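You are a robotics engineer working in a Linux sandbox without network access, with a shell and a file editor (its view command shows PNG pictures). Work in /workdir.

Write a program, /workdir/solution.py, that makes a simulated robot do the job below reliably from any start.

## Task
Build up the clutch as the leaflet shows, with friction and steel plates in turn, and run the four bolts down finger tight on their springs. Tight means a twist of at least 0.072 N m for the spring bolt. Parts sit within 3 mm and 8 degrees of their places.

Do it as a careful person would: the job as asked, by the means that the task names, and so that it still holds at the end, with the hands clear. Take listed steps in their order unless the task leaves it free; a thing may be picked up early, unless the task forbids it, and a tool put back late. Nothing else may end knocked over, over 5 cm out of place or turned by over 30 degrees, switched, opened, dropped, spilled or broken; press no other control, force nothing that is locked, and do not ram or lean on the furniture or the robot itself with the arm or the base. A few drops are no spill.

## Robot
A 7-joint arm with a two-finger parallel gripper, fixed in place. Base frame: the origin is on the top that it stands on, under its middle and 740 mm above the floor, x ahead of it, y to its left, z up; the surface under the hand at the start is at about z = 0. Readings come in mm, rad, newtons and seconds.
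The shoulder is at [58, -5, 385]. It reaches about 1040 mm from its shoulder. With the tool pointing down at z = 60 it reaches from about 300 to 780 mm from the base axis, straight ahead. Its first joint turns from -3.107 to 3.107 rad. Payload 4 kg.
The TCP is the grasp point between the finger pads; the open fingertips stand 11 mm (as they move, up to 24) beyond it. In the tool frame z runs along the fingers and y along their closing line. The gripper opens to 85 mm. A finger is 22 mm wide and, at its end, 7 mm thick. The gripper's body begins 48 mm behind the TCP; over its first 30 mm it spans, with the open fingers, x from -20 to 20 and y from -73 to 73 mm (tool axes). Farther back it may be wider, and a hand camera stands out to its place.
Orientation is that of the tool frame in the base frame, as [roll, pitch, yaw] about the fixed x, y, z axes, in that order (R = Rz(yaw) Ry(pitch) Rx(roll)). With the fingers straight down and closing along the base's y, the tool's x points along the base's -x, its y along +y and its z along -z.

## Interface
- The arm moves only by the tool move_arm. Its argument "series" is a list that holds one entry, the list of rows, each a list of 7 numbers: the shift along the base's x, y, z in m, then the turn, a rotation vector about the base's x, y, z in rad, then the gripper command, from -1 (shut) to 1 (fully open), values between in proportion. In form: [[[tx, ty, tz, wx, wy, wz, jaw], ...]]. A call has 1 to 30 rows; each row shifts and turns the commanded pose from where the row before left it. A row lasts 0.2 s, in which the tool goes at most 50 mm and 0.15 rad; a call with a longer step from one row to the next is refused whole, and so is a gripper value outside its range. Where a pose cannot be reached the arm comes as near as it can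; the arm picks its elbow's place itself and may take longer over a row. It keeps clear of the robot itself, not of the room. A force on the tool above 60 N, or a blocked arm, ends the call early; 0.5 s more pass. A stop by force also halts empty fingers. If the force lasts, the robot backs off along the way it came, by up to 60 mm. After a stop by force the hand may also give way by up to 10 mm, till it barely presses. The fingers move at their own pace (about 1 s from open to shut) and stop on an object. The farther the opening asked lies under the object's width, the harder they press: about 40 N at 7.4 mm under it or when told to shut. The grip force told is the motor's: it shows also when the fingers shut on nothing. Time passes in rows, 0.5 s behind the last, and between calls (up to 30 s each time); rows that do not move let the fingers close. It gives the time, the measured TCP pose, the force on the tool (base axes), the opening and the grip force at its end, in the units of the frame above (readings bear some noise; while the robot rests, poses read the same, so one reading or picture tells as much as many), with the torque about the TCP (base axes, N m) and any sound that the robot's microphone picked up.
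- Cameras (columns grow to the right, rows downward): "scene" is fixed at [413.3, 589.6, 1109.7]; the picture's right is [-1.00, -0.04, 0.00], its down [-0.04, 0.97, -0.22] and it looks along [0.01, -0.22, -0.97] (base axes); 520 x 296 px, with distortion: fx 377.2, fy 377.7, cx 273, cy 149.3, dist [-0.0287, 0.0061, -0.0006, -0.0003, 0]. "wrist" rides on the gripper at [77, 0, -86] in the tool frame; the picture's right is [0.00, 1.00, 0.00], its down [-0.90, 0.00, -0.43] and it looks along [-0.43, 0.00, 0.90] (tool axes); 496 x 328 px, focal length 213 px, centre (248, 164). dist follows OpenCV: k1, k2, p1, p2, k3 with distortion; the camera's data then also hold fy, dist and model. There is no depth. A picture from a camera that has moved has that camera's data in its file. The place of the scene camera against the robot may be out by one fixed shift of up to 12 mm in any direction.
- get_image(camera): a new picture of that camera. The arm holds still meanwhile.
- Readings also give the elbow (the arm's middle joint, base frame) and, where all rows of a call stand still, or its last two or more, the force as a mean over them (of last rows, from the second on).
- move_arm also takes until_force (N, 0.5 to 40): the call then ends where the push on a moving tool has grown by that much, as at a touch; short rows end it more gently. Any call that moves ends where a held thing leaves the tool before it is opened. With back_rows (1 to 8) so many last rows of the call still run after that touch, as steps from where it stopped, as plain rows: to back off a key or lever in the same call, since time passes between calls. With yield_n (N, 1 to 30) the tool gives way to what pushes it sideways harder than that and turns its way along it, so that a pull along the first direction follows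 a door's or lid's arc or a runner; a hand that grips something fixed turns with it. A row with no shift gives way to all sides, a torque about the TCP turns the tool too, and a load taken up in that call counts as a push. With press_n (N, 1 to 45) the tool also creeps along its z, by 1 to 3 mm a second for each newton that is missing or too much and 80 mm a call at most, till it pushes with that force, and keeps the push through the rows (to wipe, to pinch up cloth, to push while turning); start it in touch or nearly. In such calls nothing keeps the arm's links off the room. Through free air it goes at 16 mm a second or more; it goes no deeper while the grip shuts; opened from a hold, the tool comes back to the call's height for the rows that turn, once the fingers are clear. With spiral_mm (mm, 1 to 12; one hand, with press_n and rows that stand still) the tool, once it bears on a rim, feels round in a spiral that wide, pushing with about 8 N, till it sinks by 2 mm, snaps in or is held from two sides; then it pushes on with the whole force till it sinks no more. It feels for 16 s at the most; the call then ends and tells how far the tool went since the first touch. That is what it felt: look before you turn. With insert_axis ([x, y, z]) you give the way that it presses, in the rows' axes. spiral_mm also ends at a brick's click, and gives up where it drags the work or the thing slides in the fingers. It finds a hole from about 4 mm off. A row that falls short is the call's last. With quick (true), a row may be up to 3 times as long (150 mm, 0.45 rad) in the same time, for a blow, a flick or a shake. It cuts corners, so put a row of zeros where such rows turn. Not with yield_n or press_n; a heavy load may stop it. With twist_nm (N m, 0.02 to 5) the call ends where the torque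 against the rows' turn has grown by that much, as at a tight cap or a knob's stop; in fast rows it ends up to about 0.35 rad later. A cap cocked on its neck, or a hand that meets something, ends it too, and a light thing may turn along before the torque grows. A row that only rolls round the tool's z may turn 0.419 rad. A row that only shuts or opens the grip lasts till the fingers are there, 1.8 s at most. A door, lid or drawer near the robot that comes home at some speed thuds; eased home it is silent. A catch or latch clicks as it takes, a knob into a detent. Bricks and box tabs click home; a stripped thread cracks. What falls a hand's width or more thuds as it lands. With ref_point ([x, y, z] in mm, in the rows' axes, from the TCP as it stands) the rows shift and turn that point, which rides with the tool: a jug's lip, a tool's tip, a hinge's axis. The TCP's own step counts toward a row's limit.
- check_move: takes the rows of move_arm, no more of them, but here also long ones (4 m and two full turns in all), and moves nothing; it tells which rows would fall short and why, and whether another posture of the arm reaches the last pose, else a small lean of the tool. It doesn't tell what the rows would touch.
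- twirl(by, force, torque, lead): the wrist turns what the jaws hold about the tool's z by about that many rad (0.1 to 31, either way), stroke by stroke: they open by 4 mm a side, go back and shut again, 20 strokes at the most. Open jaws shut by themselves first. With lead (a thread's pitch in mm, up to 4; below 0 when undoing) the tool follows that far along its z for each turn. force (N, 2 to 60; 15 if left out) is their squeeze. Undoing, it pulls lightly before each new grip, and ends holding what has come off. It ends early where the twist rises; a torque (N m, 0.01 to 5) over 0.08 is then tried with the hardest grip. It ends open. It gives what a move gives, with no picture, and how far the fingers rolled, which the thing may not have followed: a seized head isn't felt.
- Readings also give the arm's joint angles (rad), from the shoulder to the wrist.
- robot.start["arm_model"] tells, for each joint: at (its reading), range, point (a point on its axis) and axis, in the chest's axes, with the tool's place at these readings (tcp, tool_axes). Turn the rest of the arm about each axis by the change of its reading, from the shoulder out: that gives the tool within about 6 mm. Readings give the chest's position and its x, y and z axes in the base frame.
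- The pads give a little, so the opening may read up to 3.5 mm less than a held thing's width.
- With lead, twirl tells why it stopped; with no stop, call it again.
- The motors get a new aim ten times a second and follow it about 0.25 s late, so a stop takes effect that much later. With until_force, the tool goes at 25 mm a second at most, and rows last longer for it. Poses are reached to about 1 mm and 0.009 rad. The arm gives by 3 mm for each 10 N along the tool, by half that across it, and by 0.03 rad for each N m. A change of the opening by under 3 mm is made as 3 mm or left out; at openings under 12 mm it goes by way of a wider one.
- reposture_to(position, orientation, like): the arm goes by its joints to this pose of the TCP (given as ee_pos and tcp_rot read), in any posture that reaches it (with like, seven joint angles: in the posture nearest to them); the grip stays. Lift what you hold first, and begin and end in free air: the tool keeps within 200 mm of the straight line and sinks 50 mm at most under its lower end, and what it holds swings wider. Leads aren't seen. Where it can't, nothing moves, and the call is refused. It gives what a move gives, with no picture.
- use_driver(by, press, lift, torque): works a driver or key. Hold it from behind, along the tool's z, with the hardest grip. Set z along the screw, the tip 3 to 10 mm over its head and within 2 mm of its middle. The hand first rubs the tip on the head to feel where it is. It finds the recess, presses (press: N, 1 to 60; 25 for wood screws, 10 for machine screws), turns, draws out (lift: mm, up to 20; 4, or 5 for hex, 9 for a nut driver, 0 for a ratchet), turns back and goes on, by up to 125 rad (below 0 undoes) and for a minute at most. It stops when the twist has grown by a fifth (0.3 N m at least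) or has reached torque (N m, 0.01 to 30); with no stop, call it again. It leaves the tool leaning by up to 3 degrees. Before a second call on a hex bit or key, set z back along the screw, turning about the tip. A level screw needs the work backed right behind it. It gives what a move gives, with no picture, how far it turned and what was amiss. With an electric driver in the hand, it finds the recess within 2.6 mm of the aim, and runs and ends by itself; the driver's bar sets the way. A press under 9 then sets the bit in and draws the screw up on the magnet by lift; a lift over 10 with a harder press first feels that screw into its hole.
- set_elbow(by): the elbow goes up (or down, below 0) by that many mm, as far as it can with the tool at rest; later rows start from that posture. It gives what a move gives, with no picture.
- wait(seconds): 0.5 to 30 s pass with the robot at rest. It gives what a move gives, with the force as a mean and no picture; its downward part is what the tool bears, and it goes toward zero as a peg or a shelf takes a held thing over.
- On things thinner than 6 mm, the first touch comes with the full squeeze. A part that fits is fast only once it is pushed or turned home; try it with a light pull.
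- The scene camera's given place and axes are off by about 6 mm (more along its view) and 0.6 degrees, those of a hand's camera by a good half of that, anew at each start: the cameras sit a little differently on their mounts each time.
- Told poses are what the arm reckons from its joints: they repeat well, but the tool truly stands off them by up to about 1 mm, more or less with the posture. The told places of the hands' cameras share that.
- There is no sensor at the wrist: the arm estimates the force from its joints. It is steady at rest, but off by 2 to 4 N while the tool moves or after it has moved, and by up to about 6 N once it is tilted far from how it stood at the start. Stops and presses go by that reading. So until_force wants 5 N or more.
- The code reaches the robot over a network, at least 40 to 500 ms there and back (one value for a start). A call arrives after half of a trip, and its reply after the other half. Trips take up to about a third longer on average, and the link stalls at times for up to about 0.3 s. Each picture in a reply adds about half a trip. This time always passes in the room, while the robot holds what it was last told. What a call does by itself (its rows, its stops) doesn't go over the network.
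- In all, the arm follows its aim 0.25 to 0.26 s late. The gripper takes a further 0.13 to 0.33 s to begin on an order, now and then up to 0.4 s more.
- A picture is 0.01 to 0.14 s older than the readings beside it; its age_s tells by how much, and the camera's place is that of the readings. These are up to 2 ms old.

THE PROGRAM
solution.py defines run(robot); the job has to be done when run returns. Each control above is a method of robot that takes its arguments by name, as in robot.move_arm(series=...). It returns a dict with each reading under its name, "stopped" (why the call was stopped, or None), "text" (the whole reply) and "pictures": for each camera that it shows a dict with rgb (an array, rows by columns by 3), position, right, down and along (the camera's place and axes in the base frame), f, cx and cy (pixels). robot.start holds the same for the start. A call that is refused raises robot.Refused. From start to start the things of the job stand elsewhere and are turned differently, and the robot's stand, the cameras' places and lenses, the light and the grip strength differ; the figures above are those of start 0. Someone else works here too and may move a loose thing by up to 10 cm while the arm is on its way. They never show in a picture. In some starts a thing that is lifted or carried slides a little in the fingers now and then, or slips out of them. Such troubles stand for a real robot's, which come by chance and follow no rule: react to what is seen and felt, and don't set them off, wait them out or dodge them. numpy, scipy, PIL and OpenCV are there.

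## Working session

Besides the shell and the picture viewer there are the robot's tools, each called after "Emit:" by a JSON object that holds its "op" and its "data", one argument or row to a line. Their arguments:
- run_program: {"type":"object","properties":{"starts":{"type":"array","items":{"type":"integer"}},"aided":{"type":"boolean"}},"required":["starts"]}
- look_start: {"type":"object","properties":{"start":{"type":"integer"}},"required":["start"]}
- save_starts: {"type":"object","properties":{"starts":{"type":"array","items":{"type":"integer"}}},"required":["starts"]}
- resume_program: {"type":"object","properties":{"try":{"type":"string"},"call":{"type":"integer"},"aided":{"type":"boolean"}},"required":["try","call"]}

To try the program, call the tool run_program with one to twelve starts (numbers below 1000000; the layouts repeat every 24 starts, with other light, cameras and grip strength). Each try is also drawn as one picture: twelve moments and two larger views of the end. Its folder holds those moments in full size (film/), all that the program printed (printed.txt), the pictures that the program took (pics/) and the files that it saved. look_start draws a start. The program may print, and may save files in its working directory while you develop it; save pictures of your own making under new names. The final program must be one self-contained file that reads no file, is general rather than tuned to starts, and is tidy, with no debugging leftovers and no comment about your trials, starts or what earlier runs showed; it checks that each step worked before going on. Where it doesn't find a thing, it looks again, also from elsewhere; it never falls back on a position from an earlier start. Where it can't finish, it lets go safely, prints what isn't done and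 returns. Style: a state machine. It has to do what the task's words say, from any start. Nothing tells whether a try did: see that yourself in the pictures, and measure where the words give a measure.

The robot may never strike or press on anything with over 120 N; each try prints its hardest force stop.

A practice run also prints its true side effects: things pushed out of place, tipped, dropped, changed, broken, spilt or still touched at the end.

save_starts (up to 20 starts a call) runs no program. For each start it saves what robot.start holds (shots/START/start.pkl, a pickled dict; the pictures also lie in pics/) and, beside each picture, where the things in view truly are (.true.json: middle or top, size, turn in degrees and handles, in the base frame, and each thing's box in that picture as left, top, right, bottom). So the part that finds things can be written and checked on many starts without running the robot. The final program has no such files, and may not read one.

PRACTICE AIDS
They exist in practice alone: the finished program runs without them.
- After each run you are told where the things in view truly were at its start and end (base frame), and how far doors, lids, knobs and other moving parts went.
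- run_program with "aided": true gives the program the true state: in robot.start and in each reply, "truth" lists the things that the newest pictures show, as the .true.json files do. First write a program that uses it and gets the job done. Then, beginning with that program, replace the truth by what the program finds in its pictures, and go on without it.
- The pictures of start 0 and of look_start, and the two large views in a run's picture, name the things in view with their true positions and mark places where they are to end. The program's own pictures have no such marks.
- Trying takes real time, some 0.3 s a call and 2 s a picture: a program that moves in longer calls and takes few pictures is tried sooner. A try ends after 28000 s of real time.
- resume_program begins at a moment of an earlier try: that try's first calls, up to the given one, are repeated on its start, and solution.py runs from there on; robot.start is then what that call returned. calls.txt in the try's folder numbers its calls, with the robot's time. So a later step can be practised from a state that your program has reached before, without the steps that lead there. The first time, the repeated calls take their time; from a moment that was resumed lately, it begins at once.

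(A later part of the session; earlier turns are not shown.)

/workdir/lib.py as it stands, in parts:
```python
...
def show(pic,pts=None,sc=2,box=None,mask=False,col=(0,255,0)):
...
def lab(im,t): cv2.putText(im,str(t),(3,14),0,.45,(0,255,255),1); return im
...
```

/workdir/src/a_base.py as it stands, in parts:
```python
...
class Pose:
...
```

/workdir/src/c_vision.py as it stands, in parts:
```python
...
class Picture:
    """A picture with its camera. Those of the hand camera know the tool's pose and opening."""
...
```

```bash
cd /workdir && grep -v '^\s*$' runs/015_start0/printed.txt > /tmp/a.txt; n=$(grep -n '===== 0 friction' /tmp/a.txt | head -1 | cut -d: -f1); wc -l /tmp/a.txt; tail -n +$((n-6)) /tmp/a.txt | cut -c1-200 | head -120
```

```text
1084 /tmp/a.txt
#1237/338 1530s ===== 0 pressure plate [-88.1 330.5 7.9] tilt 1 2
      T clutch pressure plate [-87.8 330.1 9.0] yaw 150 tilt 0
#1237/338 1530s plan mat 0.00 w 33.20 43.20 lean 0.52 [0.0 0.0 18.0] t 0.17
#1240/339 1533s hover pressure plate 0.93 [-0.0 -0.7 0.6 | -0.2 -0.3 -0.3]
#1244/339 1538s grip 32.80 33.20 [0.5 -0.5 -0.2 | 0.1 -0.0 0.2]
Trouble: the part slipped out of the fingers
#1252/341 1552s ===== 0 friction plate [234.5 117.0 13.7] tilt 1 2
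      T friction plate [234.4 116.9 14.0] yaw -158 tilt 0
#1252/341 1552s plan basket 0.00 w 11.70 21.70 lean 5.52 [-0.0 -0.0 16.7] t 1.90
#1255/342 1560s hover friction plate 0.68 [-0.2 0.5 0.3 | 0.0 -0.3 0.0]
#1259/342 1566s grip 11.20 11.70 [-0.7 0.6 -0.4 | -0.2 -0.2 0.1]
#1262/343 1568s hold friction plate 0.49 [2.0 0.3 -1.5 | -0.4 0.3 -0.5]
#1265/344 1573s hold friction plate 0.50 [-1.1 -0.2 1.4 | 0.1 -0.2 0.3]
#1265/344 1573s drift 0.83 [0.4 -0.1 0.1 | 0.0 0.0 -0.0]
#1267/344 1576s down False 8.05 [-0.6 -0.1 0.3 | 0.2 0.2 0.4] [0.0 -1.5 1.2]
      T friction plate [-0.1 -0.2 44.0] yaw 135 tilt 0
#1282/349 1594s ===== 1 steel plate [-216.9 44.8 12.9] tilt 0 2
      T steel plate [-216.9 44.6 13.0] yaw -132 tilt 0
#1282/349 1594s plan basket 0.00 w 14.50 24.50 lean 10.39 [-0.0 -0.0 16.6] t 0.99
#1285/350 1598s hover steel plate 0.73 [-0.0 0.4 0.2 | 0.2 -0.2 0.1]
#1290/350 1605s grip 14.30 14.50 [0.3 -0.4 0.6 | -0.1 0.1 -0.0]
#1293/351 1607s hold steel plate 0.72 [0.1 -0.1 0.1 | 0.1 -0.2 0.2]
#1297/352 1612s hold steel plate 0.71 [-0.5 0.2 0.0 | 0.0 0.5 0.4]
#1297/352 1612s drift 0.79 [0.0 -0.4 0.1 | 0.0 0.0 -0.0]
#1300/352 1616s down False 3.83 [0.2 0.7 0.0 | 0.1 0.1 -0.2] [-0.2 -1.9 1.6]
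      T steel plate [-0.1 0.8 46.0] yaw 149 tilt 0
#1314/357 1634s ===== 2 friction plate [231.8 -39.2 13.7] tilt 0 2
      T friction plate [231.8 -39.1 14.0] yaw -158 tilt 0
#1314/357 1634s plan basket 0.00 w 11.70 21.70 lean 5.24 [-0.0 -0.0 16.7] t 2.04
#1317/358 1642s hover friction plate 0.66 [-0.3 0.7 0.5 | -0.1 -0.2 0.0]
#1322/358 1648s grip 11.50 11.70 [-0.6 -0.7 0.3 | 0.0 0.1 0.0]
#1325/359 1650s hold friction plate 0.53 [0.7 0.4 -1.1 | 0.0 0.2 0.6]
#1328/360 1654s hold friction plate 0.62 [-0.8 0.2 1.3 | 0.2 -0.2 0.0]
#1328/360 1654s drift 0.83 [0.0 0.4 0.5 | 0.0 0.0 0.0]
#1330/360 1657s down False 7.70 [-0.3 0.1 -0.5 | 0.0 0.2 -0.0] [-0.5 -0.5 0.9]
      T friction plate [-0.1 -0.2 44.0] yaw 135 tilt 0
      T friction plate [-0.1 -0.2 48.0] yaw -135 tilt 0
#1343/365 1674s ===== 3 steel plate [-196.4 199.3 13.4] tilt 0 2
      T steel plate [-196.3 199.5 13.0] yaw -176 tilt 0
#1343/365 1674s plan basket 0.00 w 14.00 24.00 lean 4.97 [0.0 -0.0 16.7] t 2.90
#1346/366 1686s hover steel plate 0.72 [-0.3 0.5 -0.2 | -0.1 -0.0 -0.1]
#1349/366 1690s grip 13.20 14.00 [-0.3 0.6 -0.1 | -0.2 0.1 -0.1]
#1352/367 1692s hold steel plate 0.70 [0.4 0.1 -0.1 | 0.1 -0.2 -0.3]
#1356/368 1697s hold steel plate 0.69 [-0.7 -0.1 0.3 | 0.0 0.1 0.3]
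#1356/368 1697s drift 0.86 [0.2 -0.1 0.2 | 0.0 0.0 0.0]
#1358/368 1700s down False 7.87 [-0.0 0.1 -0.5 | 0.0 -0.0 -0.0] [0.3 -1.1 1.1]
      T steel plate [-0.1 -1.2 50.0] yaw 120 tilt 0
      T steel plate [0.9 -0.2 46.0] yaw 149 tilt 0
#1371/373 1719s ===== 4 friction plate [387.4 -41.9 13.4] tilt 1 2
      T friction plate [387.8 -41.7 14.0] yaw -158 tilt 0
#1371/373 1719s plan basket 0.00 w 11.70 21.70 lean 0.58 [0.0 0.0 16.7] t 2.12
#1374/374 1726s hover friction plate 0.74 [0.1 1.0 0.5 | -0.1 -0.0 0.1]
#1377/374 1730s grip 11.20 11.70 [0.4 -0.7 0.1 | 0.1 0.1 0.1]
#1380/375 1732s hold friction plate 0.48 [0.1 -0.0 -0.5 | -0.1 -0.2 0.5]
#1383/376 1738s hold friction plate 0.47 [-0.6 0.3 0.3 | 0.3 0.4 -0.4]
#1383/376 1738s drift 0.86 [0.4 0.1 0.4 | 0.0 0.0 0.2]
#1385/376 1740s down False 9.63 [-0.3 -0.1 -0.4 | 0.1 -0.5 -0.3] [-0.5 -2.6 1.2]
      T friction plate [-0.1 -0.2 43.0] yaw 135 tilt 0
      T friction plate [-0.1 -0.2 53.0] yaw 180 tilt 0
      T friction plate [-0.1 -0.2 48.0] yaw -135 tilt 0
#1398/381 1761s ===== 5 steel plate [-343.3 218.6 12.8] tilt 0 2
      T steel plate [-343.2 218.0 13.0] yaw -154 tilt 0
#1398/381 1761s plan basket 0.00 w 14.50 24.50 lean 0.42 [0.0 0.0 16.6] t 0.26
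#1401/382 1765s hover steel plate 0.88 [0.0 0.1 0.0 | 0.0 -0.2 -0.1]
#1404/382 1769s grip 14.30 14.50 [-0.4 -0.9 0.3 | 0.1 -0.3 -0.2]
#1407/383 1771s hold steel plate 0.71 [-0.6 -0.4 -0.0 | -0.0 0.2 -0.9]
#1411/384 1778s hold steel plate 0.73 [-0.5 0.0 -0.1 | -0.3 -0.1 -0.5]
#1411/384 1778s drift 0.79 [-0.1 0.3 -0.1 | 0.0 0.0 -0.1]
#1413/384 1780s down False 2.61 [0.4 0.2 -0.8 | 0.0 -0.3 -0.1] [0.8 -2.6 0.9]
      T steel plate [-0.1 -1.2 50.0] yaw 120 tilt 0
      T steel plate [-0.1 -0.2 55.0] yaw 120 tilt 0
      T steel plate [0.9 -0.2 46.0] yaw 149 tilt 0
#1427/389 1802s ===== 6 friction plate [390.3 114.1 13.6] tilt 0 2
      T friction plate [390.4 114.3 14.0] yaw -158 tilt 0
#1427/389 1802s plan basket 0.00 w 11.70 21.70 lean 14.77 [0.0 0.0 16.7] t 1.55
#1430/390 1812s hover friction plate 0.70 [-0.0 0.1 -0.3 | 0.5 -0.0 -0.1]
#1433/390 1817s grip 11.20 11.70 [-0.0 -1.2 -0.2 | -0.1 0.0 -0.6]
#1436/391 1819s hold friction plate 0.49 [1.6 -0.6 -1.1 | 0.4 -0.3 1.9]
#1439/392 1825s hold friction plate 0.54 [0.1 0.2 0.5 | -0.1 0.2 0.1]
#1439/392 1825s drift 0.84 [-0.3 0.1 -0.2 | 0.0 0.0 -0.0]
#1442/392 1829s down False 6.69 [-0.0 0.0 -0.2 | -0.1 -0.0 -0.0] [-0.1 -0.4 1.6]
      T friction plate [-0.1 -0.2 57.0] yaw -90 tilt 0
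      T friction plate [-0.1 -0.2 43.0] yaw 135 tilt 0
      T friction plate [-0.1 -0.2 52.0] yaw 180 tilt 0
      T friction plate [-0.1 -0.2 48.0] yaw -135 tilt 0
#1455/397 1846s ===== 7 pressure plate [-88.1 329.9 8.0] tilt 1 2
      T clutch pressure plate [-87.8 329.1 9.0] yaw 150 tilt 0
#1455/397 1846s plan basket 0.00 w 33.20 43.20 lean 0.55 [0.0 0.0 18.0] t 0.11
#1458/398 1850s hover pressure plate 0.95 [-0.3 -0.0 0.3 | 0.3 -0.0 0.1]
#1461/398 1855s grip 32.80 33.20 [0.5 0.2 0.1 | -0.2 -0.1 -0.0]
#1464/399 1857s hold pressure plate 0.84 [0.0 -0.1 -0.2 | 0.2 -0.0 0.1]
#1468/400 1862s hold pressure plate 0.75 [0.8 0.4 -0.1 | -0.1 0.2 0.5]
#1468/400 1862s drift 0.81 [-0.2 -0.4 0.1 | 0.0 0.0 -0.2]
#1472/400 1867s down False 0.00 [-0.3 0.1 -1.0 | -0.2 -0.0 0.1] [1.0 -1.3 1.2]
      T clutch pressure plate [-1.1 -0.2 67.0] yaw 90 tilt 0
#1485/405 1885s ===== 8 release bearing [-97.5 169.2 23.5] tilt 0 2
      T release bearing [-97.4 169.1 24.0] yaw -175 tilt 0
#1485/405 1885s plan basket 0.00 w 26.00 36.00 lean 0.00 [0.0 0.0 20.1] t 0.17
#1489/406 1892s hover release bearing 0.76 [-0.1 -0.2 0.0 | 0.0 0.0 0.0]
#1493/406 1897s grip 26.00 26.00 [-0.4 0.3 0.6 | -0.1 0.1 -0.0]
#1496/407 1899s hold release bearing 0.76 [-0.4 0.0 -0.0 | 0.0 0.3 -0.0]
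#1498/408 1901s hold release bearing 0.79 [0.2 -0.2 0.1 | -0.0 0.5 -0.0]
#1498/408 1901s drift 0.93 [0.6 0.0 0.3 | 0.0 0.0 -0.1]
#1501/408 1905s down False 3.19 [0.2 0.3 -0.5 | 0.1 0.1 0.1] [-0.7 -0.7 2.3]
      T release bearing [-1.1 -0.2 76.0] yaw 154 tilt 0
#1514/413 1922s ===== 9 lifter pin [122.3 68.6 11.5] tilt 0 2
      T lifter pin [122.2 68.3 12.0] yaw -117 tilt 0
#1514/413 1922s plan basket 0.00 w 15.00 25.00 lean 0.00 [0.0 0.0 19.1] t 0.26
#1517/414 1928s hover lifter pin 0.88 [0.0 0.0 0.0 | 0.0 0.0 0.0]
#1520/414 1932s grip 14.80 15.00 [-0.1 0.7 -0.6 | -0.1 0.1 -0.1]
#1523/415 1934s hold lifter pin 0.93 [-1.0 -0.3 0.8 | 0.0 -1.5 -0.0]
#1525/416 1936s hold lifter pin 0.95 [2.1 0.1 -0.5 | -0.0 3.7 -0.0]
#1525/416 1936s drift 0.93 [0.3 -0.0 -0.1 | 0.0 0.0 0.0]
#1528/416 1940s down False 3.13 [0.3 -0.2 -0.8 | -0.0 0.2 0.0] [0.3 -0.8 3.8]
      T lifter pin [-0.1 -0.2 79.0] yaw -102 tilt 0
#1541/421 1957s ===== 10 spring [-5.9 176.2 33.5] tilt 0 2
      T clutch spring [-6.4 175.8 34.0] yaw -175 tilt 0
#1541/421 1957s plan basket 0.00 w 17.00 27.00 lean 0.00 [0.0 0.0 17.1] t 0.30
#1544/422 1962s hover spring 0.93 [0.1 -0.1 0.0 | 0.0 0.0 0.0]
#1547/422 1966s grip 17.10 17.00 [-0.1 0.1 0.8 | 0.3 0.2 0.1]
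```

```bash
cd /workdir && n=$(grep -n '===== 10 spring' /tmp/a.txt | head -1 | cut -d: -f1); tail -n +$((n+4)) /tmp/a.txt | grep -v 'T friction\|T steel' | cut -c1-330 | head -112
```

```text
#1547/422 1966s grip 17.10 17.00 [-0.1 0.1 0.8 | 0.3 0.2 0.1]
#1550/423 1968s hold spring 0.90 [0.0 -0.1 0.1 | -0.0 0.4 0.0]
#1552/424 1972s hold spring 0.95 [0.2 -0.3 -0.3 | 0.0 -1.2 0.0]
#1552/424 1972s drift 0.90 [-0.2 -0.2 -0.1 | 0.0 0.0 -0.0]
#1554/424 1975s down False 0.00 [0.1 -0.1 0.1 | 0.2 -0.1 0.2] [0.0 0.6 3.3]
      T clutch spring [19.0 18.7 77.0] yaw -125 tilt 0
#1567/429 1994s ===== 11 spring [40.1 179.8 33.5] tilt 0 2
      T clutch spring [39.6 179.6 34.0] yaw -175 tilt 0
#1567/429 1994s plan basket 0.00 w 17.00 27.00 lean 0.00 [0.0 0.0 17.1] t 0.31
#1570/430 1999s hover spring 0.92 [0.3 -0.2 0.0 | 0.0 0.0 0.0]
#1573/430 2003s grip 16.80 17.00 [-0.1 0.3 0.8 | -0.1 0.2 0.1]
#1576/431 2005s hold spring 0.91 [-1.1 -0.3 -0.1 | 0.0 -2.1 -0.0]
#1578/432 2008s hold spring 0.94 [0.6 0.1 -0.2 | 0.0 3.3 0.0]
#1578/432 2008s drift 0.96 [0.1 0.2 -0.1 | 0.0 0.0 -0.1]
#1580/432 2012s down False 0.00 [0.4 -0.3 1.0 | 0.2 0.2 0.0] [-1.3 -3.3 1.5]
      T clutch spring [-19.1 -20.2 77.0] yaw -146 tilt 0
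#1593/437 2029s ===== 12 spring [-51.4 173.0 33.5] tilt 0 2
      T clutch spring [-51.4 171.9 34.0] yaw -175 tilt 0
#1593/437 2029s plan basket 0.00 w 17.00 27.00 lean 0.00 [0.0 0.0 17.1] t 0.49
#1596/438 2034s hover spring 0.93 [0.0 -0.3 0.0 | 0.0 0.0 0.0]
#1600/438 2039s grip 16.80 17.00 [0.4 0.3 -0.9 | -0.1 -0.0 -0.1]
#1603/439 2042s hold spring 0.82 [-0.7 -0.2 -0.2 | -0.0 -0.5 -0.0]
#1605/440 2046s hold spring 0.87 [-0.1 0.1 -0.1 | -0.0 -3.0 -0.0]
#1605/440 2046s drift 0.91 [0.0 0.0 -0.0 | 0.0 0.0 0.1]
#1608/440 2050s down False 0.00 [0.4 -0.2 -1.0 | 0.0 0.0 -0.2] [-0.6 -0.2 2.4]
      T clutch spring [-20.0 18.8 77.0] yaw 124 tilt 0
#1621/445 2069s ===== 13 spring [85.9 183.4 33.5] tilt 0 2
      T clutch spring [85.6 183.4 34.0] yaw -175 tilt 0
#1621/445 2069s plan basket 0.00 w 17.00 27.00 lean 0.00 [0.0 0.0 17.1] t 0.39
#1624/446 2074s hover spring 0.91 [0.1 -0.3 0.0 | 0.0 0.0 0.0]
#1629/446 2080s grip 16.80 17.00 [0.1 0.7 -0.2 | -0.0 0.1 -0.0]
#1632/447 2082s hold spring 0.85 [-0.7 -0.4 -0.2 | 0.0 -1.0 0.0]
#1634/448 2085s hold spring 0.78 [1.3 0.1 -0.5 | 0.0 8.6 -0.0]
#1634/448 2085s drift 0.95 [-0.3 -0.1 -0.0 | 0.0 0.0 0.1]
#1638/448 2090s down True 0.00 [0.4 0.3 9.5 | -0.3 -0.1 -0.1] [-0.4 -1.6 -0.1]
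#1639/448 2094s spiral [-0.4 0.6 -0.9 | -0.1 -0.2 -0.1] [-0.6 -0.7 2.1] the tool's z of: [2.793, -5.411]
the tool went since the first touch: [-0.8, 0.4, -10.0]
chest position: [0.2, -0.2, 384.7]
chest axes: [[1.0, 0.0, 0.0], [0.0, 1.0, 0.0], [0.0, 0.0, 1.0]]
stopped in row 2: it sank and bears again, or is held from two sides; the commanded pose is now the measured one
      T clutch spring [18.9 -20.3 77.0] yaw 169 tilt 0
#1655/453 2114s ===== 14 bolt [35.5 -89.3 10.1] tilt 110 2
#1655/453 2114s plan mat 110.00 w 24.04 34.04 lean 0.00 [-0.0 -0.0 16.9] t 4.17
#1658/454 2126s hover bolt 0.87 [-0.0 -0.2 0.0 | 0.0 -0.0 0.6]
#1661/454 2130s grip 18.50 24.04 [-0.3 0.0 0.0 | 0.2 0.2 0.6]
#1664/455 2132s hold bolt 0.73 [5.0 -1.1 -1.0 | 0.0 -0.1 -0.0]
#1668/456 2138s hold bolt 0.79 [5.1 -1.2 -0.2 | 0.0 -4.8 -0.0]
#1670/456 2141s down False 0.00 [-0.0 -0.0 -0.1 | 0.0 -0.2 -0.1] [-0.7 -0.9 1.6]
#1678/459 2152s ===== 14 bolt [-82.3 280.4 10.1] tilt 110 2
#1678/459 2152s plan mat 61.00 w 19.00 29.00 lean 5.00 [0.0 0.0 17.0] t 0.30
#1682/460 2160s hover bolt 0.92 [-0.2 -0.1 0.0 | 0.0 0.0 0.3]
#1685/460 2164s grip 18.80 19.00 [-0.5 0.4 0.2 | -0.1 0.1 -0.1]
#1688/461 2166s hold bolt 0.95 [0.4 -0.2 -0.5 | -0.0 3.1 -0.0]
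#1691/462 2170s hold bolt 0.95 [-0.4 0.0 0.1 | -0.0 -0.1 -0.0]
#1693/462 2173s down False 3.95 [0.4 -0.6 -0.5 | 0.0 0.1 -0.1] [0.8 -1.7 2.7]
#1701/465 2184s ===== 14 bolt [-236.6 309.9 7.8] tilt 61 2
#1701/465 2184s plan block 0.00 w 19.00 29.00 lean 15.00 [4.0 0.0 20.0] t 3.24
#1704/466 2197s hover bolt 0.88 [0.3 -0.3 0.0 | -0.0 -0.0 0.8]
#1709/466 2203s grip 18.50 19.00 [1.2 0.6 -0.6 | -0.1 -0.0 -0.1]
#1712/467 2205s hold bolt 0.89 [-0.3 -0.3 0.3 | -0.0 -0.2 0.0]
Trouble: the bolt cannot be put on the block as it is held
#1714/468 2206s hold bolt 0.89 [-0.0 0.2 0.0 | -0.0 -0.1 0.0]
#1716/468 2209s down False 0.00 [0.3 0.1 -0.2 | -0.1 -0.1 0.1] [-1.0 -2.0 1.3]
#1724/470 2231s ===== 14 bolt [192.2 312.5 10.1] tilt 110 2
      T spring bolt [192.1 312.0 10.0] yaw -14 tilt 112
#1724/470 2231s plan mat 61.00 w 19.00 29.00 lean 15.00 [-0.0 0.0 18.5] t 0.39
#1727/471 2238s hover bolt 0.91 [-0.3 0.2 0.0 | 0.0 0.0 -0.2]
#1731/471 2243s grip 18.80 19.00 [-0.1 0.1 -0.2 | -0.2 0.2 0.2]
#1734/472 2245s hold bolt 0.93 [-0.1 0.2 -0.3 | -0.0 3.2 -0.0]
#1737/473 2250s hold bolt 0.92 [0.2 -0.4 -0.9 | 0.0 1.3 -0.0]
#1740/473 2254s down False 3.56 [-0.1 -0.6 -0.3 | -0.2 0.1 0.0] [1.3 -1.5 2.7]
      T spring bolt [-90.0 281.1 7.0] yaw 67 tilt 61
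#1748/476 2264s ===== 14 bolt [-90.3 281.9 7.8] tilt 61 2
      T spring bolt [-90.0 281.1 7.0] yaw 67 tilt 61
#1748/476 2264s plan block 0.00 w 19.00 29.00 lean 15.00 [4.0 0.0 20.0] t 2.89
#1751/477 2276s hover bolt 0.89 [-0.5 0.4 0.0 | 0.0 -0.0 -1.5]
#1755/477 2281s grip 18.50 19.00 [0.4 -0.2 -0.0 | -0.0 -0.1 -0.1]
#1758/478 2283s hold bolt 0.87 [-0.0 0.7 0.4 | -0.0 1.3 0.0]
#1761/479 2290s hold bolt 0.74 [-1.2 -0.4 1.2 | -0.0 2.3 -0.0]
#1761/479 2290s drift 0.99 [0.3 0.6 -0.1 | 0.0 0.0 -0.0]
#1764/479 2294s down False 8.36 [-0.4 -0.7 -0.7 | 0.2 -0.1 -0.0] [2.0 -2.2 2.0]
      T spring bolt [-94.6 123.1 19.0] yaw 61 tilt 0
#1772/482 2304s ===== 14 bolt [-94.9 122.9 17.7] tilt 0 2
      T spring bolt [-94.6 123.1 19.0] yaw 61 tilt 0
#1772/482 2304s plan basket 0.00 w 11.00 21.00 lean 0.00 [0.0 0.0 21.0] t 0.27
#1775/483 2308s hover bolt 0.81 [-0.1 -0.2 0.0 | 0.0 0.0 0.0]
#1780/483 2315s grip 12.00 11.00 [-0.2 0.1 0.2 | -0.0 -0.0 0.0]
#1783/484 2317s hold bolt 0.91 [0.7 -0.2 -0.8 | 0.0 5.6 0.0]
Trouble: the bolt cannot be put on the basket as it is held
#1785/485 2319s hold bolt 0.94 [0.4 0.0 -0.2 | -0.0 -3.2 0.0]
#1787/485 2322s down False 0.00 [-0.1 0.1 -0.5 | 0.0 -0.1 -0.1] [0.5 -1.5 2.6]
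#1797/487 2340s ===== 14 bolt [-43.0 -94.4 10.1] tilt 110 2
#1797/487 2340s plan mat 110.00 w 21.69 31.69 lean 0.00 [-0.0 0.0 17.0] t 4.92
#1800/488 2352s hover bolt 0.86 [-0.1 0.3 0.0 | 0.0 0.0 -0.5]
#1805/488 2359s grip 17.60 21.69 [0.1 -0.6 -0.0 | 0.1 -0.1 -0.0]
#1808/489 2361s hold bolt 0.67 [-2.1 -0.2 -0.3 | 0.0 -7.5 0.0]
#1811/490 2366s hold bolt 0.65 [-2.7 0.3 -0.2 | -0.0 -9.5 0.0]
#1814/490 2370s down False 0.00 [-0.2 -0.2 -0.6 | 0.1 0.1 -0.2] [-0.7 -0.7 2.4]
#1822/493 2380s ===== 14 bolt [-164.5 310.4 10.1] tilt 110 2
#1822/493 2380s plan mat 61.00 w 19.00 29.00 lean 5.00 [0.0 0.0 17.0] t 0.31
#1825/494 2387s hover bolt 0.93 [0.1 -0.2 0.0 | -0.0 -0.0 1.4]
#1830/494 2393s grip 18.80 19.00 [-0.3 0.3 -0.3 | 0.1 0.0 -0.2]
#1833/495 2395s hold bolt 0.95 [-0.4 -0.6 -0.1 | -0.0 2.6 0.0]
#1835/496 2400s hold bolt 0.94 [0.4 0.4 0.0 | 0.0 0.1 -0.0]
#1838/496 2404s down False 4.07 [-0.1 -0.6 -0.4 | 0.0 -0.0 0.1] [-0.2 -2.3 2.5]
#1846/499 2415s ===== 14 bolt [-165.9 307.2 7.8] tilt 61 2
#1846/499 2415s plan block 0.00 w 19.00 29.00 lean 15.00 [4.0 0.0 20.0] t 4.51
#1849/500 2428s hover bolt 0.89 [0.7 -0.2 0.0 | 0.0 -0.0 -0.0]
#1854/500 2434s grip 18.50 19.00 [0.4 0.1 -0.0 | -0.2 0.1 0.1]
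#1857/501 2436s hold bolt 0.89 [0.1 -0.4 0.3 | -0.0 0.9 0.0]
#1860/502 2443s hold bolt 0.88 [-0.8 -0.0 -0.4 | -0.0 0.5 -0.0]
#1860/502 2443s drift 0.98 [0.3 0.7 0.1 | 0.0 0.0 -0.0]
```

```bash
cd /workdir && grep -A14 -m4 ' twirl ' /tmp/a.txt | grep -v 'chest\|elbow\|joint\|tcp_rot\|^time' | cut -c1-250 | head -60; echo; grep -h 'Trouble\|on head\| twirl \| down True\|spiral' /tmp/a.txt | cut -c1-120 | tail -45
```

```text
#1988/532 2705s twirl [0.9 0.8 -4.1 | 4.6 1.0 149.5] 28.30 time: 2705.1
ee_pos: [409.8, 249.5, 113.9]
contact_force: [0.4, -1.1, 0.9]
mean force: [0.4, -1.17, 0.95]
moment: [0.12, 0.14, 0.09]
grip_width: 28.3
grasp_force: 0.0
fingers rolled: 16.232
strokes: 6
#1989/532 2778s twirl [1.8 0.8 -5.2 | 4.2 -0.2 149.7] 28.30 time: 2777.5
ee_pos: [410.7, 249.5, 112.8]
contact_force: [-1.1, -2.6, 0.9]
mean force: [-1.03, -2.73, 0.85]
moment: [0.51, -0.22, 0.2]
grip_width: 28.3
grasp_force: 0.0
fingers rolled: 15.708
strokes: 6
#1990/532 2818s twirl [1.7 0.9 -5.7 | -2.2 -0.1 -123.6] 28.30 time: 2817.6
ee_pos: [410.6, 249.6, 112.3]
contact_force: [-0.4, -1.8, -0.1]
mean force: [-0.33, -1.82, -0.04]
moment: [0.29, 0.01, 0.09]
grip_width: 28.3
grasp_force: 0.1
fingers rolled: 5.76
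strokes: 4
stopped: the twist at the wrist rose to the torque asked for
#1991/532 2830s twirl [1.8 1.0 -5.7 | -3.0 -0.3 -137.8] 28.30 time: 2829.9
ee_pos: [410.7, 249.7, 112.3]
contact_force: [0.4, -1.7, -0.3]
mean force: [0.42, -1.79, -0.23]
moment: [0.3, 0.05, 0.07]
grip_width: 28.3
grasp_force: 0.0
fingers rolled: 0.035
strokes: 2
stopped: the twist at the wrist rose to the torque asked for

Trouble: the part slipped out of the fingers
#1638/448 2090s down True 0.00 [0.4 0.3 9.5 | -0.3 -0.1 -0.1] [-0.4 -1.6 -0.1]
#1639/448 2094s spiral [-0.4 0.6 -0.9 | -0.1 -0.2 -0.1] [-0.6 -0.7 2.1] the tool's z of: [2.793, -5.411]
Trouble: the bolt cannot be put on the block as it is held
Trouble: the bolt cannot be put on the basket as it is held
Trouble: the bolt cannot be put on the basket as it is held
Trouble: the bolt cannot be put on the block as it is held
Trouble: the bolt cannot be put on the block as it is held
#1975/529 2616s down True 0.00 [-0.3 0.3 10.7 | -0.1 0.1 -0.1] [0.5 -1.2 1.5]
#1976/529 2624s spiral [0.9 1.5 6.8 | -0.3 -1.1 -0.3] [1.6 -1.3 1.9] t the tool's z of: [4.014, -4.189]
#1987/532 2642s on head [0.7 0.7 -3.2 | 0.2 -0.0 0.1] [0.6 -2.6 2.0]
#1988/532 2705s twirl [0.9 0.8 -4.1 | 4.6 1.0 149.5] 28.30 time: 2705.1
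#1989/532 2778s twirl [1.8 0.8 -5.2 | 4.2 -0.2 149.7] 28.30 time: 2777.5
#1990/532 2818s twirl [1.7 0.9 -5.7 | -2.2 -0.1 -123.6] 28.30 time: 2817.6
#1991/532 2830s twirl [1.8 1.0 -5.7 | -3.0 -0.3 -137.8] 28.30 time: 2829.9
#2016/539 2867s down True 0.50 [0.0 0.2 4.3 | 0.3 -0.0 0.1] [1.4 -1.0 2.3]
#2017/539 2884s spiral [0.0 0.3 4.1 | 0.1 -0.1 0.3] [0.9 -1.9 5.2] : [0.574, 0.67, -0.019, 2.025, 0.016, 0.513, -0.073]
#2028/542 2902s on head [-0.1 0.1 -3.3 | -0.3 0.1 0.2] [0.2 0.0 0.7]
#2029/542 2965s twirl [-0.5 -0.1 -2.8 | 8.4 4.6 139.7] 28.30 time: 2964.8
#2030/542 3037s twirl [-0.4 -0.6 0.4 | 10.0 4.0 149.0] 28.00 time: 3036.9
#2031/542 3089s twirl [-0.1 -0.2 -0.6 | -10.2 -5.1 -162.8] 18.80 time: 3089.3
#2032/542 3102s twirl [0.3 0.0 -0.7 | -11.2 -5.3 -175.4] 18.80 time: 3101.5
Trouble: the bolt cannot be put on the basket as it is held
#2101/560 3207s down True 0.50 [0.5 0.6 4.4 | 0.1 0.2 0.1] [-1.0 2.3 2.9]
#2102/560 3214s spiral [0.4 0.8 4.2 | -0.4 -0.1 -0.5] [0.0 0.0 3.1]  the tool's z of: [4.014, -4.189]
#2115/563 3233s on head [-0.7 0.1 -2.7 | -0.0 0.0 0.0] [0.1 -0.5 2.2]
#2116/563 3296s twirl [0.4 0.1 -3.0 | 8.6 3.8 149.9] 28.30 time: 3296.1
#2117/563 3368s twirl [1.0 0.3 -4.3 | 8.7 3.3 150.0] 28.30 time: 3367.7
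#2118/563 3425s twirl [1.5 0.6 -0.8 | -2.1 -0.7 -44.0] 12.00 time: 3424.9
#2119/563 3436s twirl [1.2 0.4 -0.9 | -1.9 -0.9 -48.5] 18.80 time: 3436.1
Trouble: the bolt cannot be put on the basket as it is held
#2188/581 3544s down True 0.50 [0.7 0.3 4.4 | 0.1 0.1 0.1] [-1.0 -0.8 3.0]
#2189/581 3561s spiral [-0.1 -0.4 4.4 | 0.6 0.6 -0.3] [-9.2 6.1 8.9]  [0.504, 0.703, -0.03, 1.932, 0.007, 0.555, -0.01]
#2201/584 3579s on head [0.1 0.3 -3.6 | -0.3 0.1 -0.1] [-2.2 -2.0 2.2]
#2202/584 3642s twirl [-0.8 -0.4 -4.4 | 5.9 2.5 149.5] 28.30 time: 3641.9
#2203/584 3715s twirl [-0.6 -0.8 -5.2 | 6.4 1.9 149.5] 28.30 time: 3714.7
#2204/584 3754s twirl [0.1 -0.5 -6.0 | -5.7 -1.9 -147.9] 28.00 time: 3754.4
#2205/584 3766s twirl [-0.3 -0.7 -6.2 | -5.9 -1.6 -150.8] 28.30 time: 3766.1
```

View /workdir/runs/015_start0/film.png

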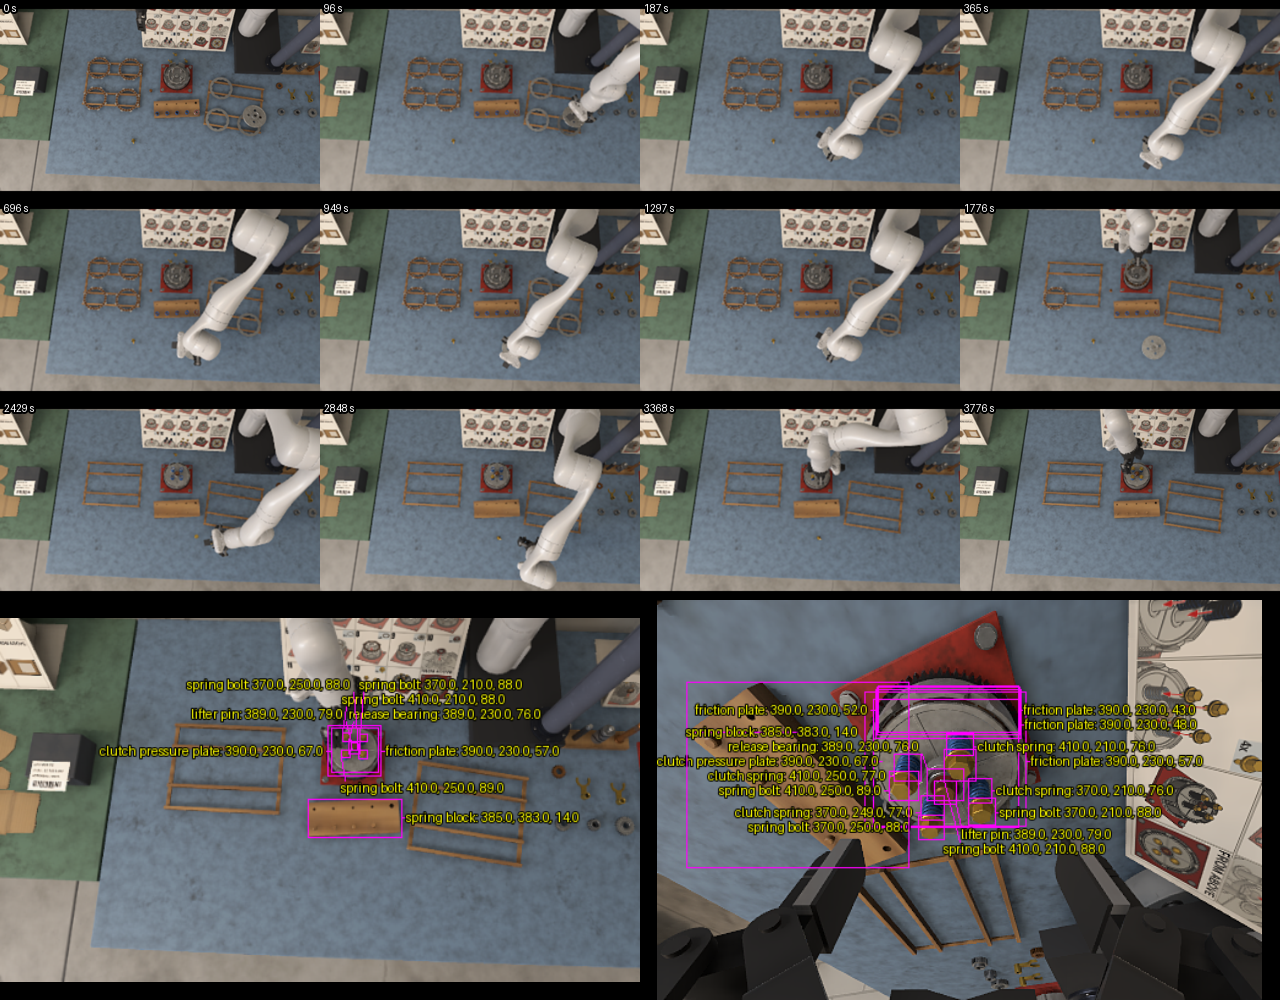

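```bash
cd /workdir && grep -v '^\s*$' runs/015_start4/printed.txt | grep -v 'pressure plate\|plan mat 0.00 w 33\|grip 32\|down False 0.00' | cut -c1-200 | tail -62
```

```text
#279/77 434s ===== 0 friction plate [274.9 180.2 14.0] tilt 0 2
      T friction plate [273.8 180.5 14.0] yaw -177 tilt 0
#279/77 434s plan basket 0.00 w 11.70 21.70 lean 4.84 [0.0 0.0 16.7] t 1.07
#282/78 440s hover friction plate 0.67 [-0.3 -0.4 0.6 | 0.0 -0.1 -0.0]
#286/78 446s grip 11.20 11.70 [0.3 -0.0 0.6 | -0.2 0.2 -0.0]
#289/79 449s hold friction plate 0.54 [-1.0 1.0 0.6 | -0.3 0.1 0.5]
#293/80 454s hold friction plate 0.56 [0.4 -0.1 -0.5 | -0.2 0.1 0.0]
#293/80 454s drift 0.82 [-0.2 0.1 0.4 | 0.0 0.0 0.0]
#296/80 459s down False 6.86 [1.4 -0.3 0.0 | 0.1 0.1 -0.1] [0.6 1.3 -1.0]
      T friction plate [-0.9 0.4 44.0] yaw 180 tilt 0
#311/85 482s ===== 1 steel plate [-212.4 -47.6 13.2] tilt 0 2
      T steel plate [-213.0 -46.8 13.0] yaw -119 tilt 0
#311/85 482s plan basket 0.00 w 14.50 24.50 lean 0.18 [0.0 0.0 16.6] t 0.38
#314/86 491s hover steel plate 0.86 [0.1 -0.0 0.3 | 0.1 -0.1 -0.1]
#317/86 496s grip 14.50 14.50 [0.3 0.3 -0.5 | -0.2 -0.2 0.1]
#320/87 498s hold steel plate 0.73 [0.6 -1.2 -0.0 | 0.0 -0.1 0.8]
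#324/88 504s hold steel plate 0.81 [0.1 -0.1 0.2 | -0.0 0.1 0.0]
#324/88 504s drift 0.77 [-0.3 0.6 0.9 | 0.0 0.0 0.0]
#326/88 507s down False 2.82 [-0.2 0.5 -0.5 | -0.0 -0.1 -0.0] [0.0 0.5 0.5]
      T steel plate [-0.9 0.4 46.0] yaw -119 tilt 0
#340/93 529s ===== 2 friction plate [222.2 33.3 14.1] tilt 0 2
      T friction plate [221.2 33.7 14.0] yaw -177 tilt 0
#340/93 529s plan basket 0.00 w 11.70 21.70 lean 5.09 [-0.0 -0.0 16.7] t 1.44
#343/94 535s hover friction plate 0.70 [-0.2 -0.3 0.3 | 0.1 -0.2 0.0]
#348/94 542s grip 11.50 11.70 [-0.1 -0.4 0.8 | -0.2 0.1 0.0]
#351/95 544s hold friction plate 0.60 [0.3 1.1 0.0 | -0.3 0.1 0.5]
#354/96 549s hold friction plate 0.51 [-0.2 -0.4 -0.2 | -0.0 0.3 -0.2]
#354/96 549s drift 0.88 [-0.2 0.2 0.4 | 0.0 0.0 0.0]
#356/96 552s down False 7.09 [-0.2 0.1 0.6 | -0.3 0.3 -0.2] [0.7 -0.5 0.5]
      T friction plate [-0.9 0.4 44.0] yaw 180 tilt 0
      T friction plate [-0.9 0.4 48.0] yaw 135 tilt 0
#370/101 574s ===== 3 steel plate [-227.8 107.6 13.4] tilt 0 2
      T steel plate [-228.5 108.2 13.0] yaw -163 tilt 0
#370/101 574s plan basket 0.00 w 14.50 24.50 lean 14.66 [4.0 -0.0 16.6] t 4.52
#373/102 583s hover steel plate 0.81 [-0.2 -0.1 -0.2 | -0.2 -0.0 0.0]
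#376/102 587s grip 14.00 14.50 [-1.1 -0.1 0.2 | -0.1 -0.0 0.0]
#379/103 590s hold steel plate 0.31 [-1.6 0.3 -1.0 | -0.6 -3.1 -0.5]
Trouble: the steel plate is not seen in the fingers
#383/104 597s hold steel plate 0.19 [-1.2 -0.2 -0.7 | -0.7 -3.1 1.2]
#386/104 602s down False 7.87 [0.4 0.1 -0.0 | -0.1 -0.1 0.0] [0.9 0.5 0.6]
#393/106 614s ===== 3 steel plate [-375.3 92.9 13.1] tilt 0 2
      T steel plate [-375.5 93.8 13.0] yaw -141 tilt 0
#393/106 614s plan basket 0.00 w 14.50 24.50 lean 19.76 [0.0 -0.0 18.1] t 2.57
#396/107 620s hover steel plate 0.73 [0.3 0.5 0.4 | -0.2 -0.1 0.2]
#399/107 625s grip 14.80 14.50 [0.0 -0.7 -0.1 | 0.1 0.1 0.2]
Trouble: the part slipped out of the fingers
#408/109 636s ===== 3 steel plate [-374.4 92.1 13.2] tilt 0 2
      T steel plate [-374.6 92.8 13.0] yaw -141 tilt 0
#408/109 636s plan basket 0.00 w 14.50 24.50 lean 14.74 [-4.0 -0.0 16.6] t 2.95
#411/110 643s hover steel plate 0.82 [0.2 0.4 0.6 | -0.0 -0.0 0.1]
#415/110 649s grip 14.50 14.50 [-0.4 -0.5 -0.4 | 0.0 -0.1 -0.1]
#418/111 651s hold steel plate 0.31 [-0.4 -0.4 1.7 | -0.5 3.0 1.2]
Trouble: the steel plate is not seen in the fingers
Trouble: the steel plate cannot be put on the mat as it is held
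Trouble: the steel plate cannot be put on the mat as it is held
Trouble: the steel plate cannot be put on the mat as it is held
Trouble: the steel plate cannot be put on the mat as it is held
Trouble: the steel plate cannot be put on the mat as it is held
Trouble: the steel plate cannot be put on the mat as it is held
Trouble: the steel plate cannot be put on the mat as it is held
Trouble: the steel plate cannot be put on the mat as it is held
Trouble: the steel plate cannot be put on the mat as it is held
```

```bash
cd /workdir && grep -v '^\s*$' runs/015_start16/printed.txt > /tmp/b.txt; grep -n 'Trouble\|down True\|spiral' /tmp/b.txt | cut -c1-130 | head -40; n=$(grep -n '===== 14' /tmp/b.txt | head -1 | cut -d: -f1); tail -n +$n /tmp/b.txt | grep '=====\|plan\|Trouble\|search\|grip' | cut -c1-140 | head -70
```

```text
75:Trouble: the friction plate is not seen in the fingers
107:Trouble: the release bearing cannot be put on the basket as it is held
116:Trouble: the release bearing cannot be put on the basket as it is held
125:Trouble: the release bearing cannot be put on the basket as it is held
134:Trouble: the release bearing cannot be put on the basket as it is held
143:Trouble: the release bearing cannot be put on the basket as it is held
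152:Trouble: the release bearing cannot be put on the basket as it is held
161:Trouble: the release bearing cannot be put on the basket as it is held
170:Trouble: the release bearing cannot be put on the basket as it is held
179:Trouble: the release bearing cannot be put on the basket as it is held
240:#633/171 901s down True 0.00 [0.1 0.2 9.8 | -0.2 -0.4 -0.1] [-2.0 0.8 -1.6]
241:#634/171 908s spiral [-1.0 2.2 -2.0 | -1.7 -0.8 0.2] [-0.9 -1.3 0.8]  the tool's z of: [3.84, -3.665]
269:Trouble: the bolt is no longer where it was
285:Trouble: the bolt cannot be put on the block as it is held
303:Trouble: the bolt cannot be put on the block as it is held
330:Trouble: the bolt cannot be put on the basket as it is held
341:#905/233 1340s down True 0.00 [0.4 0.5 4.7 | -0.1 -0.2 -0.1] [-0.4 -0.4 0.6]
342:#906/233 1357s spiral [-0.1 0.3 3.9 | -0.2 -1.2 -0.3] [13.9 6.8 5.2]  [-0.805, 0.78, 0.0, 1.721, -0.038, 0.609, 0.307]
348:Trouble: a move fell short
353:Trouble: the bolt is no longer where it was
360:Trouble: the bolt cannot be put on the block as it is held
369:Trouble: the bolt cannot be put on the block as it is held
384:Trouble: no way to grip the bolt
389:Trouble: the bolt is caught on something
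390:Trouble: the arm did not arrive: the arm was blocked; the commanded pose is now the measured one
397:Trouble: the bolt is no longer where it was
#648/176 926s ===== 14 bolt [87.2 33.7 11.2] tilt 180 2
#648/176 926s plan mat 110.00 w 19.00 29.00 lean 35.00 [4.0 0.0 20.0] t 19.63
#654/177 953s grip 18.50 19.00 [0.3 0.6 0.1 | -0.1 0.1 -0.1]
#673/182 984s ===== 14 bolt [117.2 277.0 10.1] tilt 110 2
#673/182 984s plan mat 61.00 w 19.00 29.00 lean 5.00 [-0.0 0.0 17.0] t 0.45
#679/183 996s grip 18.90 19.00 [0.5 0.2 0.1 | -0.0 0.1 -0.1]
#706/188 1026s ===== 14 bolt [117.5 278.1 7.8] tilt 61 2
#706/188 1026s plan block 0.00 w 19.00 29.00 lean 15.00 [-4.0 -0.0 20.0] t 4.82
Trouble: the bolt is no longer where it was
#715/191 1045s ===== 14 bolt [28.0 276.9 10.1] tilt 110 2
#715/191 1045s plan mat 61.00 w 19.00 29.00 lean 15.00 [-0.0 0.0 18.5] t 0.76
#722/192 1058s grip 18.90 19.00 [-0.5 0.3 0.4 | -0.1 -0.2 0.0]
#740/197 1082s ===== 14 bolt [72.3 338.9 7.8] tilt 61 2
#740/197 1082s plan block 0.00 w 19.00 29.00 lean 15.00 [4.0 0.0 20.0] t 2.74
#748/198 1097s grip 18.50 19.00 [0.4 -0.1 -0.4 | -0.2 0.0 0.2]
Trouble: the bolt cannot be put on the block as it is held
#764/202 1117s ===== 14 bolt [32.7 100.0 7.8] tilt 61 2
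#764/202 1117s plan mat 61.00 w 24.07 34.07 lean 15.00 [7.0 -0.0 16.9] t 10.78
#772/203 1144s grip 17.60 24.07 [0.6 0.1 4.0 | 0.1 0.0 0.1]
#787/208 1162s ===== 14 bolt [144.7 354.2 7.8] tilt 61 2
#787/208 1162s plan block 0.00 w 19.00 29.00 lean 15.00 [-4.0 -0.0 20.0] t 5.03
#793/209 1175s grip 18.90 19.00 [-0.0 -0.0 -0.2 | 0.1 0.2 0.3]
Trouble: the bolt cannot be put on the block as it is held
#813/213 1199s ===== 14 bolt [24.8 -117.7 10.1] tilt 110 2
#813/213 1199s plan mat 61.00 w 19.00 29.00 lean 5.00 [0.0 0.0 17.0] t 1.20
#823/214 1221s grip 18.90 19.00 [0.7 0.7 -0.8 | 0.1 -0.0 -0.2]
#840/219 1247s ===== 14 bolt [102.4 412.8 7.8] tilt 61 2
#840/219 1247s plan block 0.00 w 19.00 29.00 lean 15.00 [4.0 0.0 20.0] t 3.22
#848/220 1266s grip 18.50 19.00 [0.0 -0.6 -0.2 | 0.1 0.2 -0.0]
#866/225 1289s ===== 14 bolt [-93.2 127.0 17.8] tilt 0 2
#866/225 1289s plan basket 0.00 w 11.00 21.00 lean 0.00 [0.0 0.0 21.0] t 0.34
#874/226 1300s grip 13.70 11.00 [-0.8 -0.2 0.3 | -0.2 -0.2 -0.0]
Trouble: the bolt cannot be put on the basket as it is held
#890/230 1321s ===== 14 bolt [200.0 280.2 11.8] tilt 0 2
#890/230 1321s plan basket 0.00 w 11.00 21.00 lean 0.00 [0.0 0.0 21.0] t 0.28
#896/231 1330s grip 12.00 11.00 [0.1 -0.3 0.2 | 0.2 0.2 0.1]
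Trouble: a move fell short
#916/235 1370s ===== 14 bolt [117.6 278.7 7.8] tilt 61 2
#916/235 1370s plan block 0.00 w 19.00 29.00 lean 15.00 [-4.0 -0.0 20.0] t 3.55
Trouble: the bolt is no longer where it was
#925/238 1386s ===== 14 bolt [156.6 351.1 7.8] tilt 61 2
#925/238 1386s plan block 0.00 w 19.00 29.00 lean 15.00 [-4.0 -0.0 20.0] t 3.62
#932/239 1399s grip 18.90 19.00 [0.2 -0.4 1.0 | 0.0 -0.0 0.1]
Trouble: the bolt cannot be put on the block as it is held
#946/243 1415s ===== 14 bolt [71.4 340.1 7.8] tilt 61 2
#946/243 1415s plan block 0.00 w 19.00 29.00 lean 15.00 [4.0 0.0 20.0] t 2.15
#955/244 1430s grip 18.50 19.00 [-0.2 0.3 -0.6 | -0.1 0.2 -0.1]
Trouble: the bolt cannot be put on the block as it is held
#970/248 1449s ===== 14 bolt [71.6 349.8 7.8] tilt 61 2
#970/248 1449s plan block 0.00 w 19.00 29.00 lean 15.00 [4.0 0.0 20.0] t 1.62
#978/249 1463s grip 18.50 19.00 [0.3 -0.6 -0.2 | -0.2 -0.0 -0.0]
#996/254 1484s ===== 14 bolt [-92.0 126.5 17.8] tilt 0 2
Trouble: no way to grip the bolt
#1001/256 1522s ===== 14 bolt [20.6 19.6 96.8] tilt 0 2
#1001/256 1522s plan basket 0.00 w 11.00 21.00 lean 0.00 [0.0 0.0 21.0] t 0.26
#1009/257 1533s grip 12.00 11.00 [0.3 -0.0 0.0 | 0.1 0.1 0.1]
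Trouble: the bolt is caught on something
Trouble: the arm did not arrive: the arm was blocked; the commanded pose is now the measured one
#1024/260 1553s ===== 14 bolt [117.1 278.2 7.8] tilt 61 2
#1024/260 1553s plan block 0.00 w 19.00 29.00 lean 15.00 [-7.0 -0.0 20.0] t 5.98
Trouble: the bolt is no longer where it was
```

```bash
cd /workdir && sed -n '70,76p;266,269p;336,348p' /tmp/b.txt | cut -c1-200; cat >> lib.py <<'E'
def pics(run,s,idx):
    d=f'/workdir/runs/{run}_start{s}'; L=pickle.load(open(d+'/log.pkl','rb')); fs=sorted(glob.glob(d+'/pics/*_wrist.png'))[-len(L):]
    out=[]
    for i in idx:
        l=L[i]; p=Picture(dict(l['data'],rgb=cv2.imread(fs[i])[...,::-1].copy()),Pose(*L[-1]['mount']),Pose(*l['tool']),l['opening'],L[-1]['mat']); p.log=l; p.i=i; out.append(p)
    return out
def sheet(P,name='a',cols=3,sc=1):
    ims=[lab(show(p,sc=sc),'%s %s'%(p.i,p.log['tag'])) for p in P]
    while len(ims)%cols: ims.append(ims[0]*0)
    cv2.imwrite(f'/workdir/v/{name}.png',np.vstack([np.hstack(ims[k:k+cols]) for k in range(0,len(ims),cols)]))
E
python - <<'E'
exec(open('lib.py').read())
P=pics('015',4,[102,103,111])+pics('015',16,[189,233,234])
sheet(P)
for p in P[:3]:
    print([(t['centre'],t['yaw'],t['tilt']) for t in p.log['truth'] if 'steel' in t['name']],p.tool.p)
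E
```

```text
      T friction plate [395.5 125.9 14.0] yaw -167 tilt 0
#214/62 343s plan basket 0.00 w 11.70 21.70 lean 4.97 [0.0 0.0 16.7] t 1.74
#218/63 353s hover friction plate 0.72 [-0.1 -0.2 0.1 | 0.4 -0.0 0.2]
#221/63 357s grip 11.20 11.70 [0.1 0.1 -0.1 | 0.0 -0.1 -0.4]
#224/64 359s hold friction plate 0.30 [0.8 -0.4 -1.5 | -1.1 -2.1 -0.4]
Trouble: the friction plate is not seen in the fingers
#227/65 366s hold friction plate 0.44 [0.6 -1.0 0.4 | 0.5 -0.4 1.4]
      T spring bolt [118.3 278.5 7.0] yaw 155 tilt 61
#706/188 1026s plan block 0.00 w 19.00 29.00 lean 15.00 [-4.0 -0.0 20.0] t 4.82
#709/189 1037s hover bolt 0.26 [-2.7 -0.3 0.0 | 0.0 0.0 3.5]
Trouble: the bolt is no longer where it was
#893/231 1326s hover bolt 0.93 [0.1 0.0 0.0 | 0.0 0.0 0.0]
#896/231 1330s grip 12.00 11.00 [0.1 -0.3 0.2 | 0.2 0.2 0.1]
#899/232 1332s hold bolt 0.95 [0.1 -0.2 -0.1 | -0.0 1.5 0.0]
#901/233 1335s hold bolt 0.95 [-0.1 0.0 -0.1 | 0.0 -2.6 0.0]
#901/233 1335s drift 0.87 [-0.1 -0.1 0.3 | 0.0 0.0 0.0]
#905/233 1340s down True 0.00 [0.4 0.5 4.7 | -0.1 -0.2 -0.1] [-0.4 -0.4 0.6]
#906/233 1357s spiral [-0.1 0.3 3.9 | -0.2 -1.2 -0.3] [13.9 6.8 5.2]  [-0.805, 0.78, 0.0, 1.721, -0.038, 0.609, 0.307]
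elbow: [261.1, -216.9, 684.0]
joints allow a turn about the tool's z of: [4.189, -3.665]
the tool went since the first touch: [-0.4, -0.1, -0.8]
chest position: [-0.1, 0.0, 384.7]
chest axes: [[1.0, 0.0, 0.0], [0.0, 1.0, -0.0001], [0.0, 0.0001, 1.0]]
Trouble: a move fell short
[([263.0, 162.0, 13.0], -73.0, 0), ([278.0, 15.0, 13.0], -51.0, 0), ([370.0, 390.0, 46.0], -29.0, 0)] [278.  116.7  66.3]
[([258.0, 161.0, 57.0], -66.0, 0), ([278.0, 15.0, 13.0], -51.0, 0), ([370.0, 390.0, 46.0], -29.0, 0)] [277.5 117.1  74.3]
[([-21.0, 385.0, 1.0], -6.0, 0), ([283.0, 17.0, 57.0], -45.0, 0), ([370.0, 390.0, 46.0], -29.0, 0)] [279.2  65.2  73.2]
```

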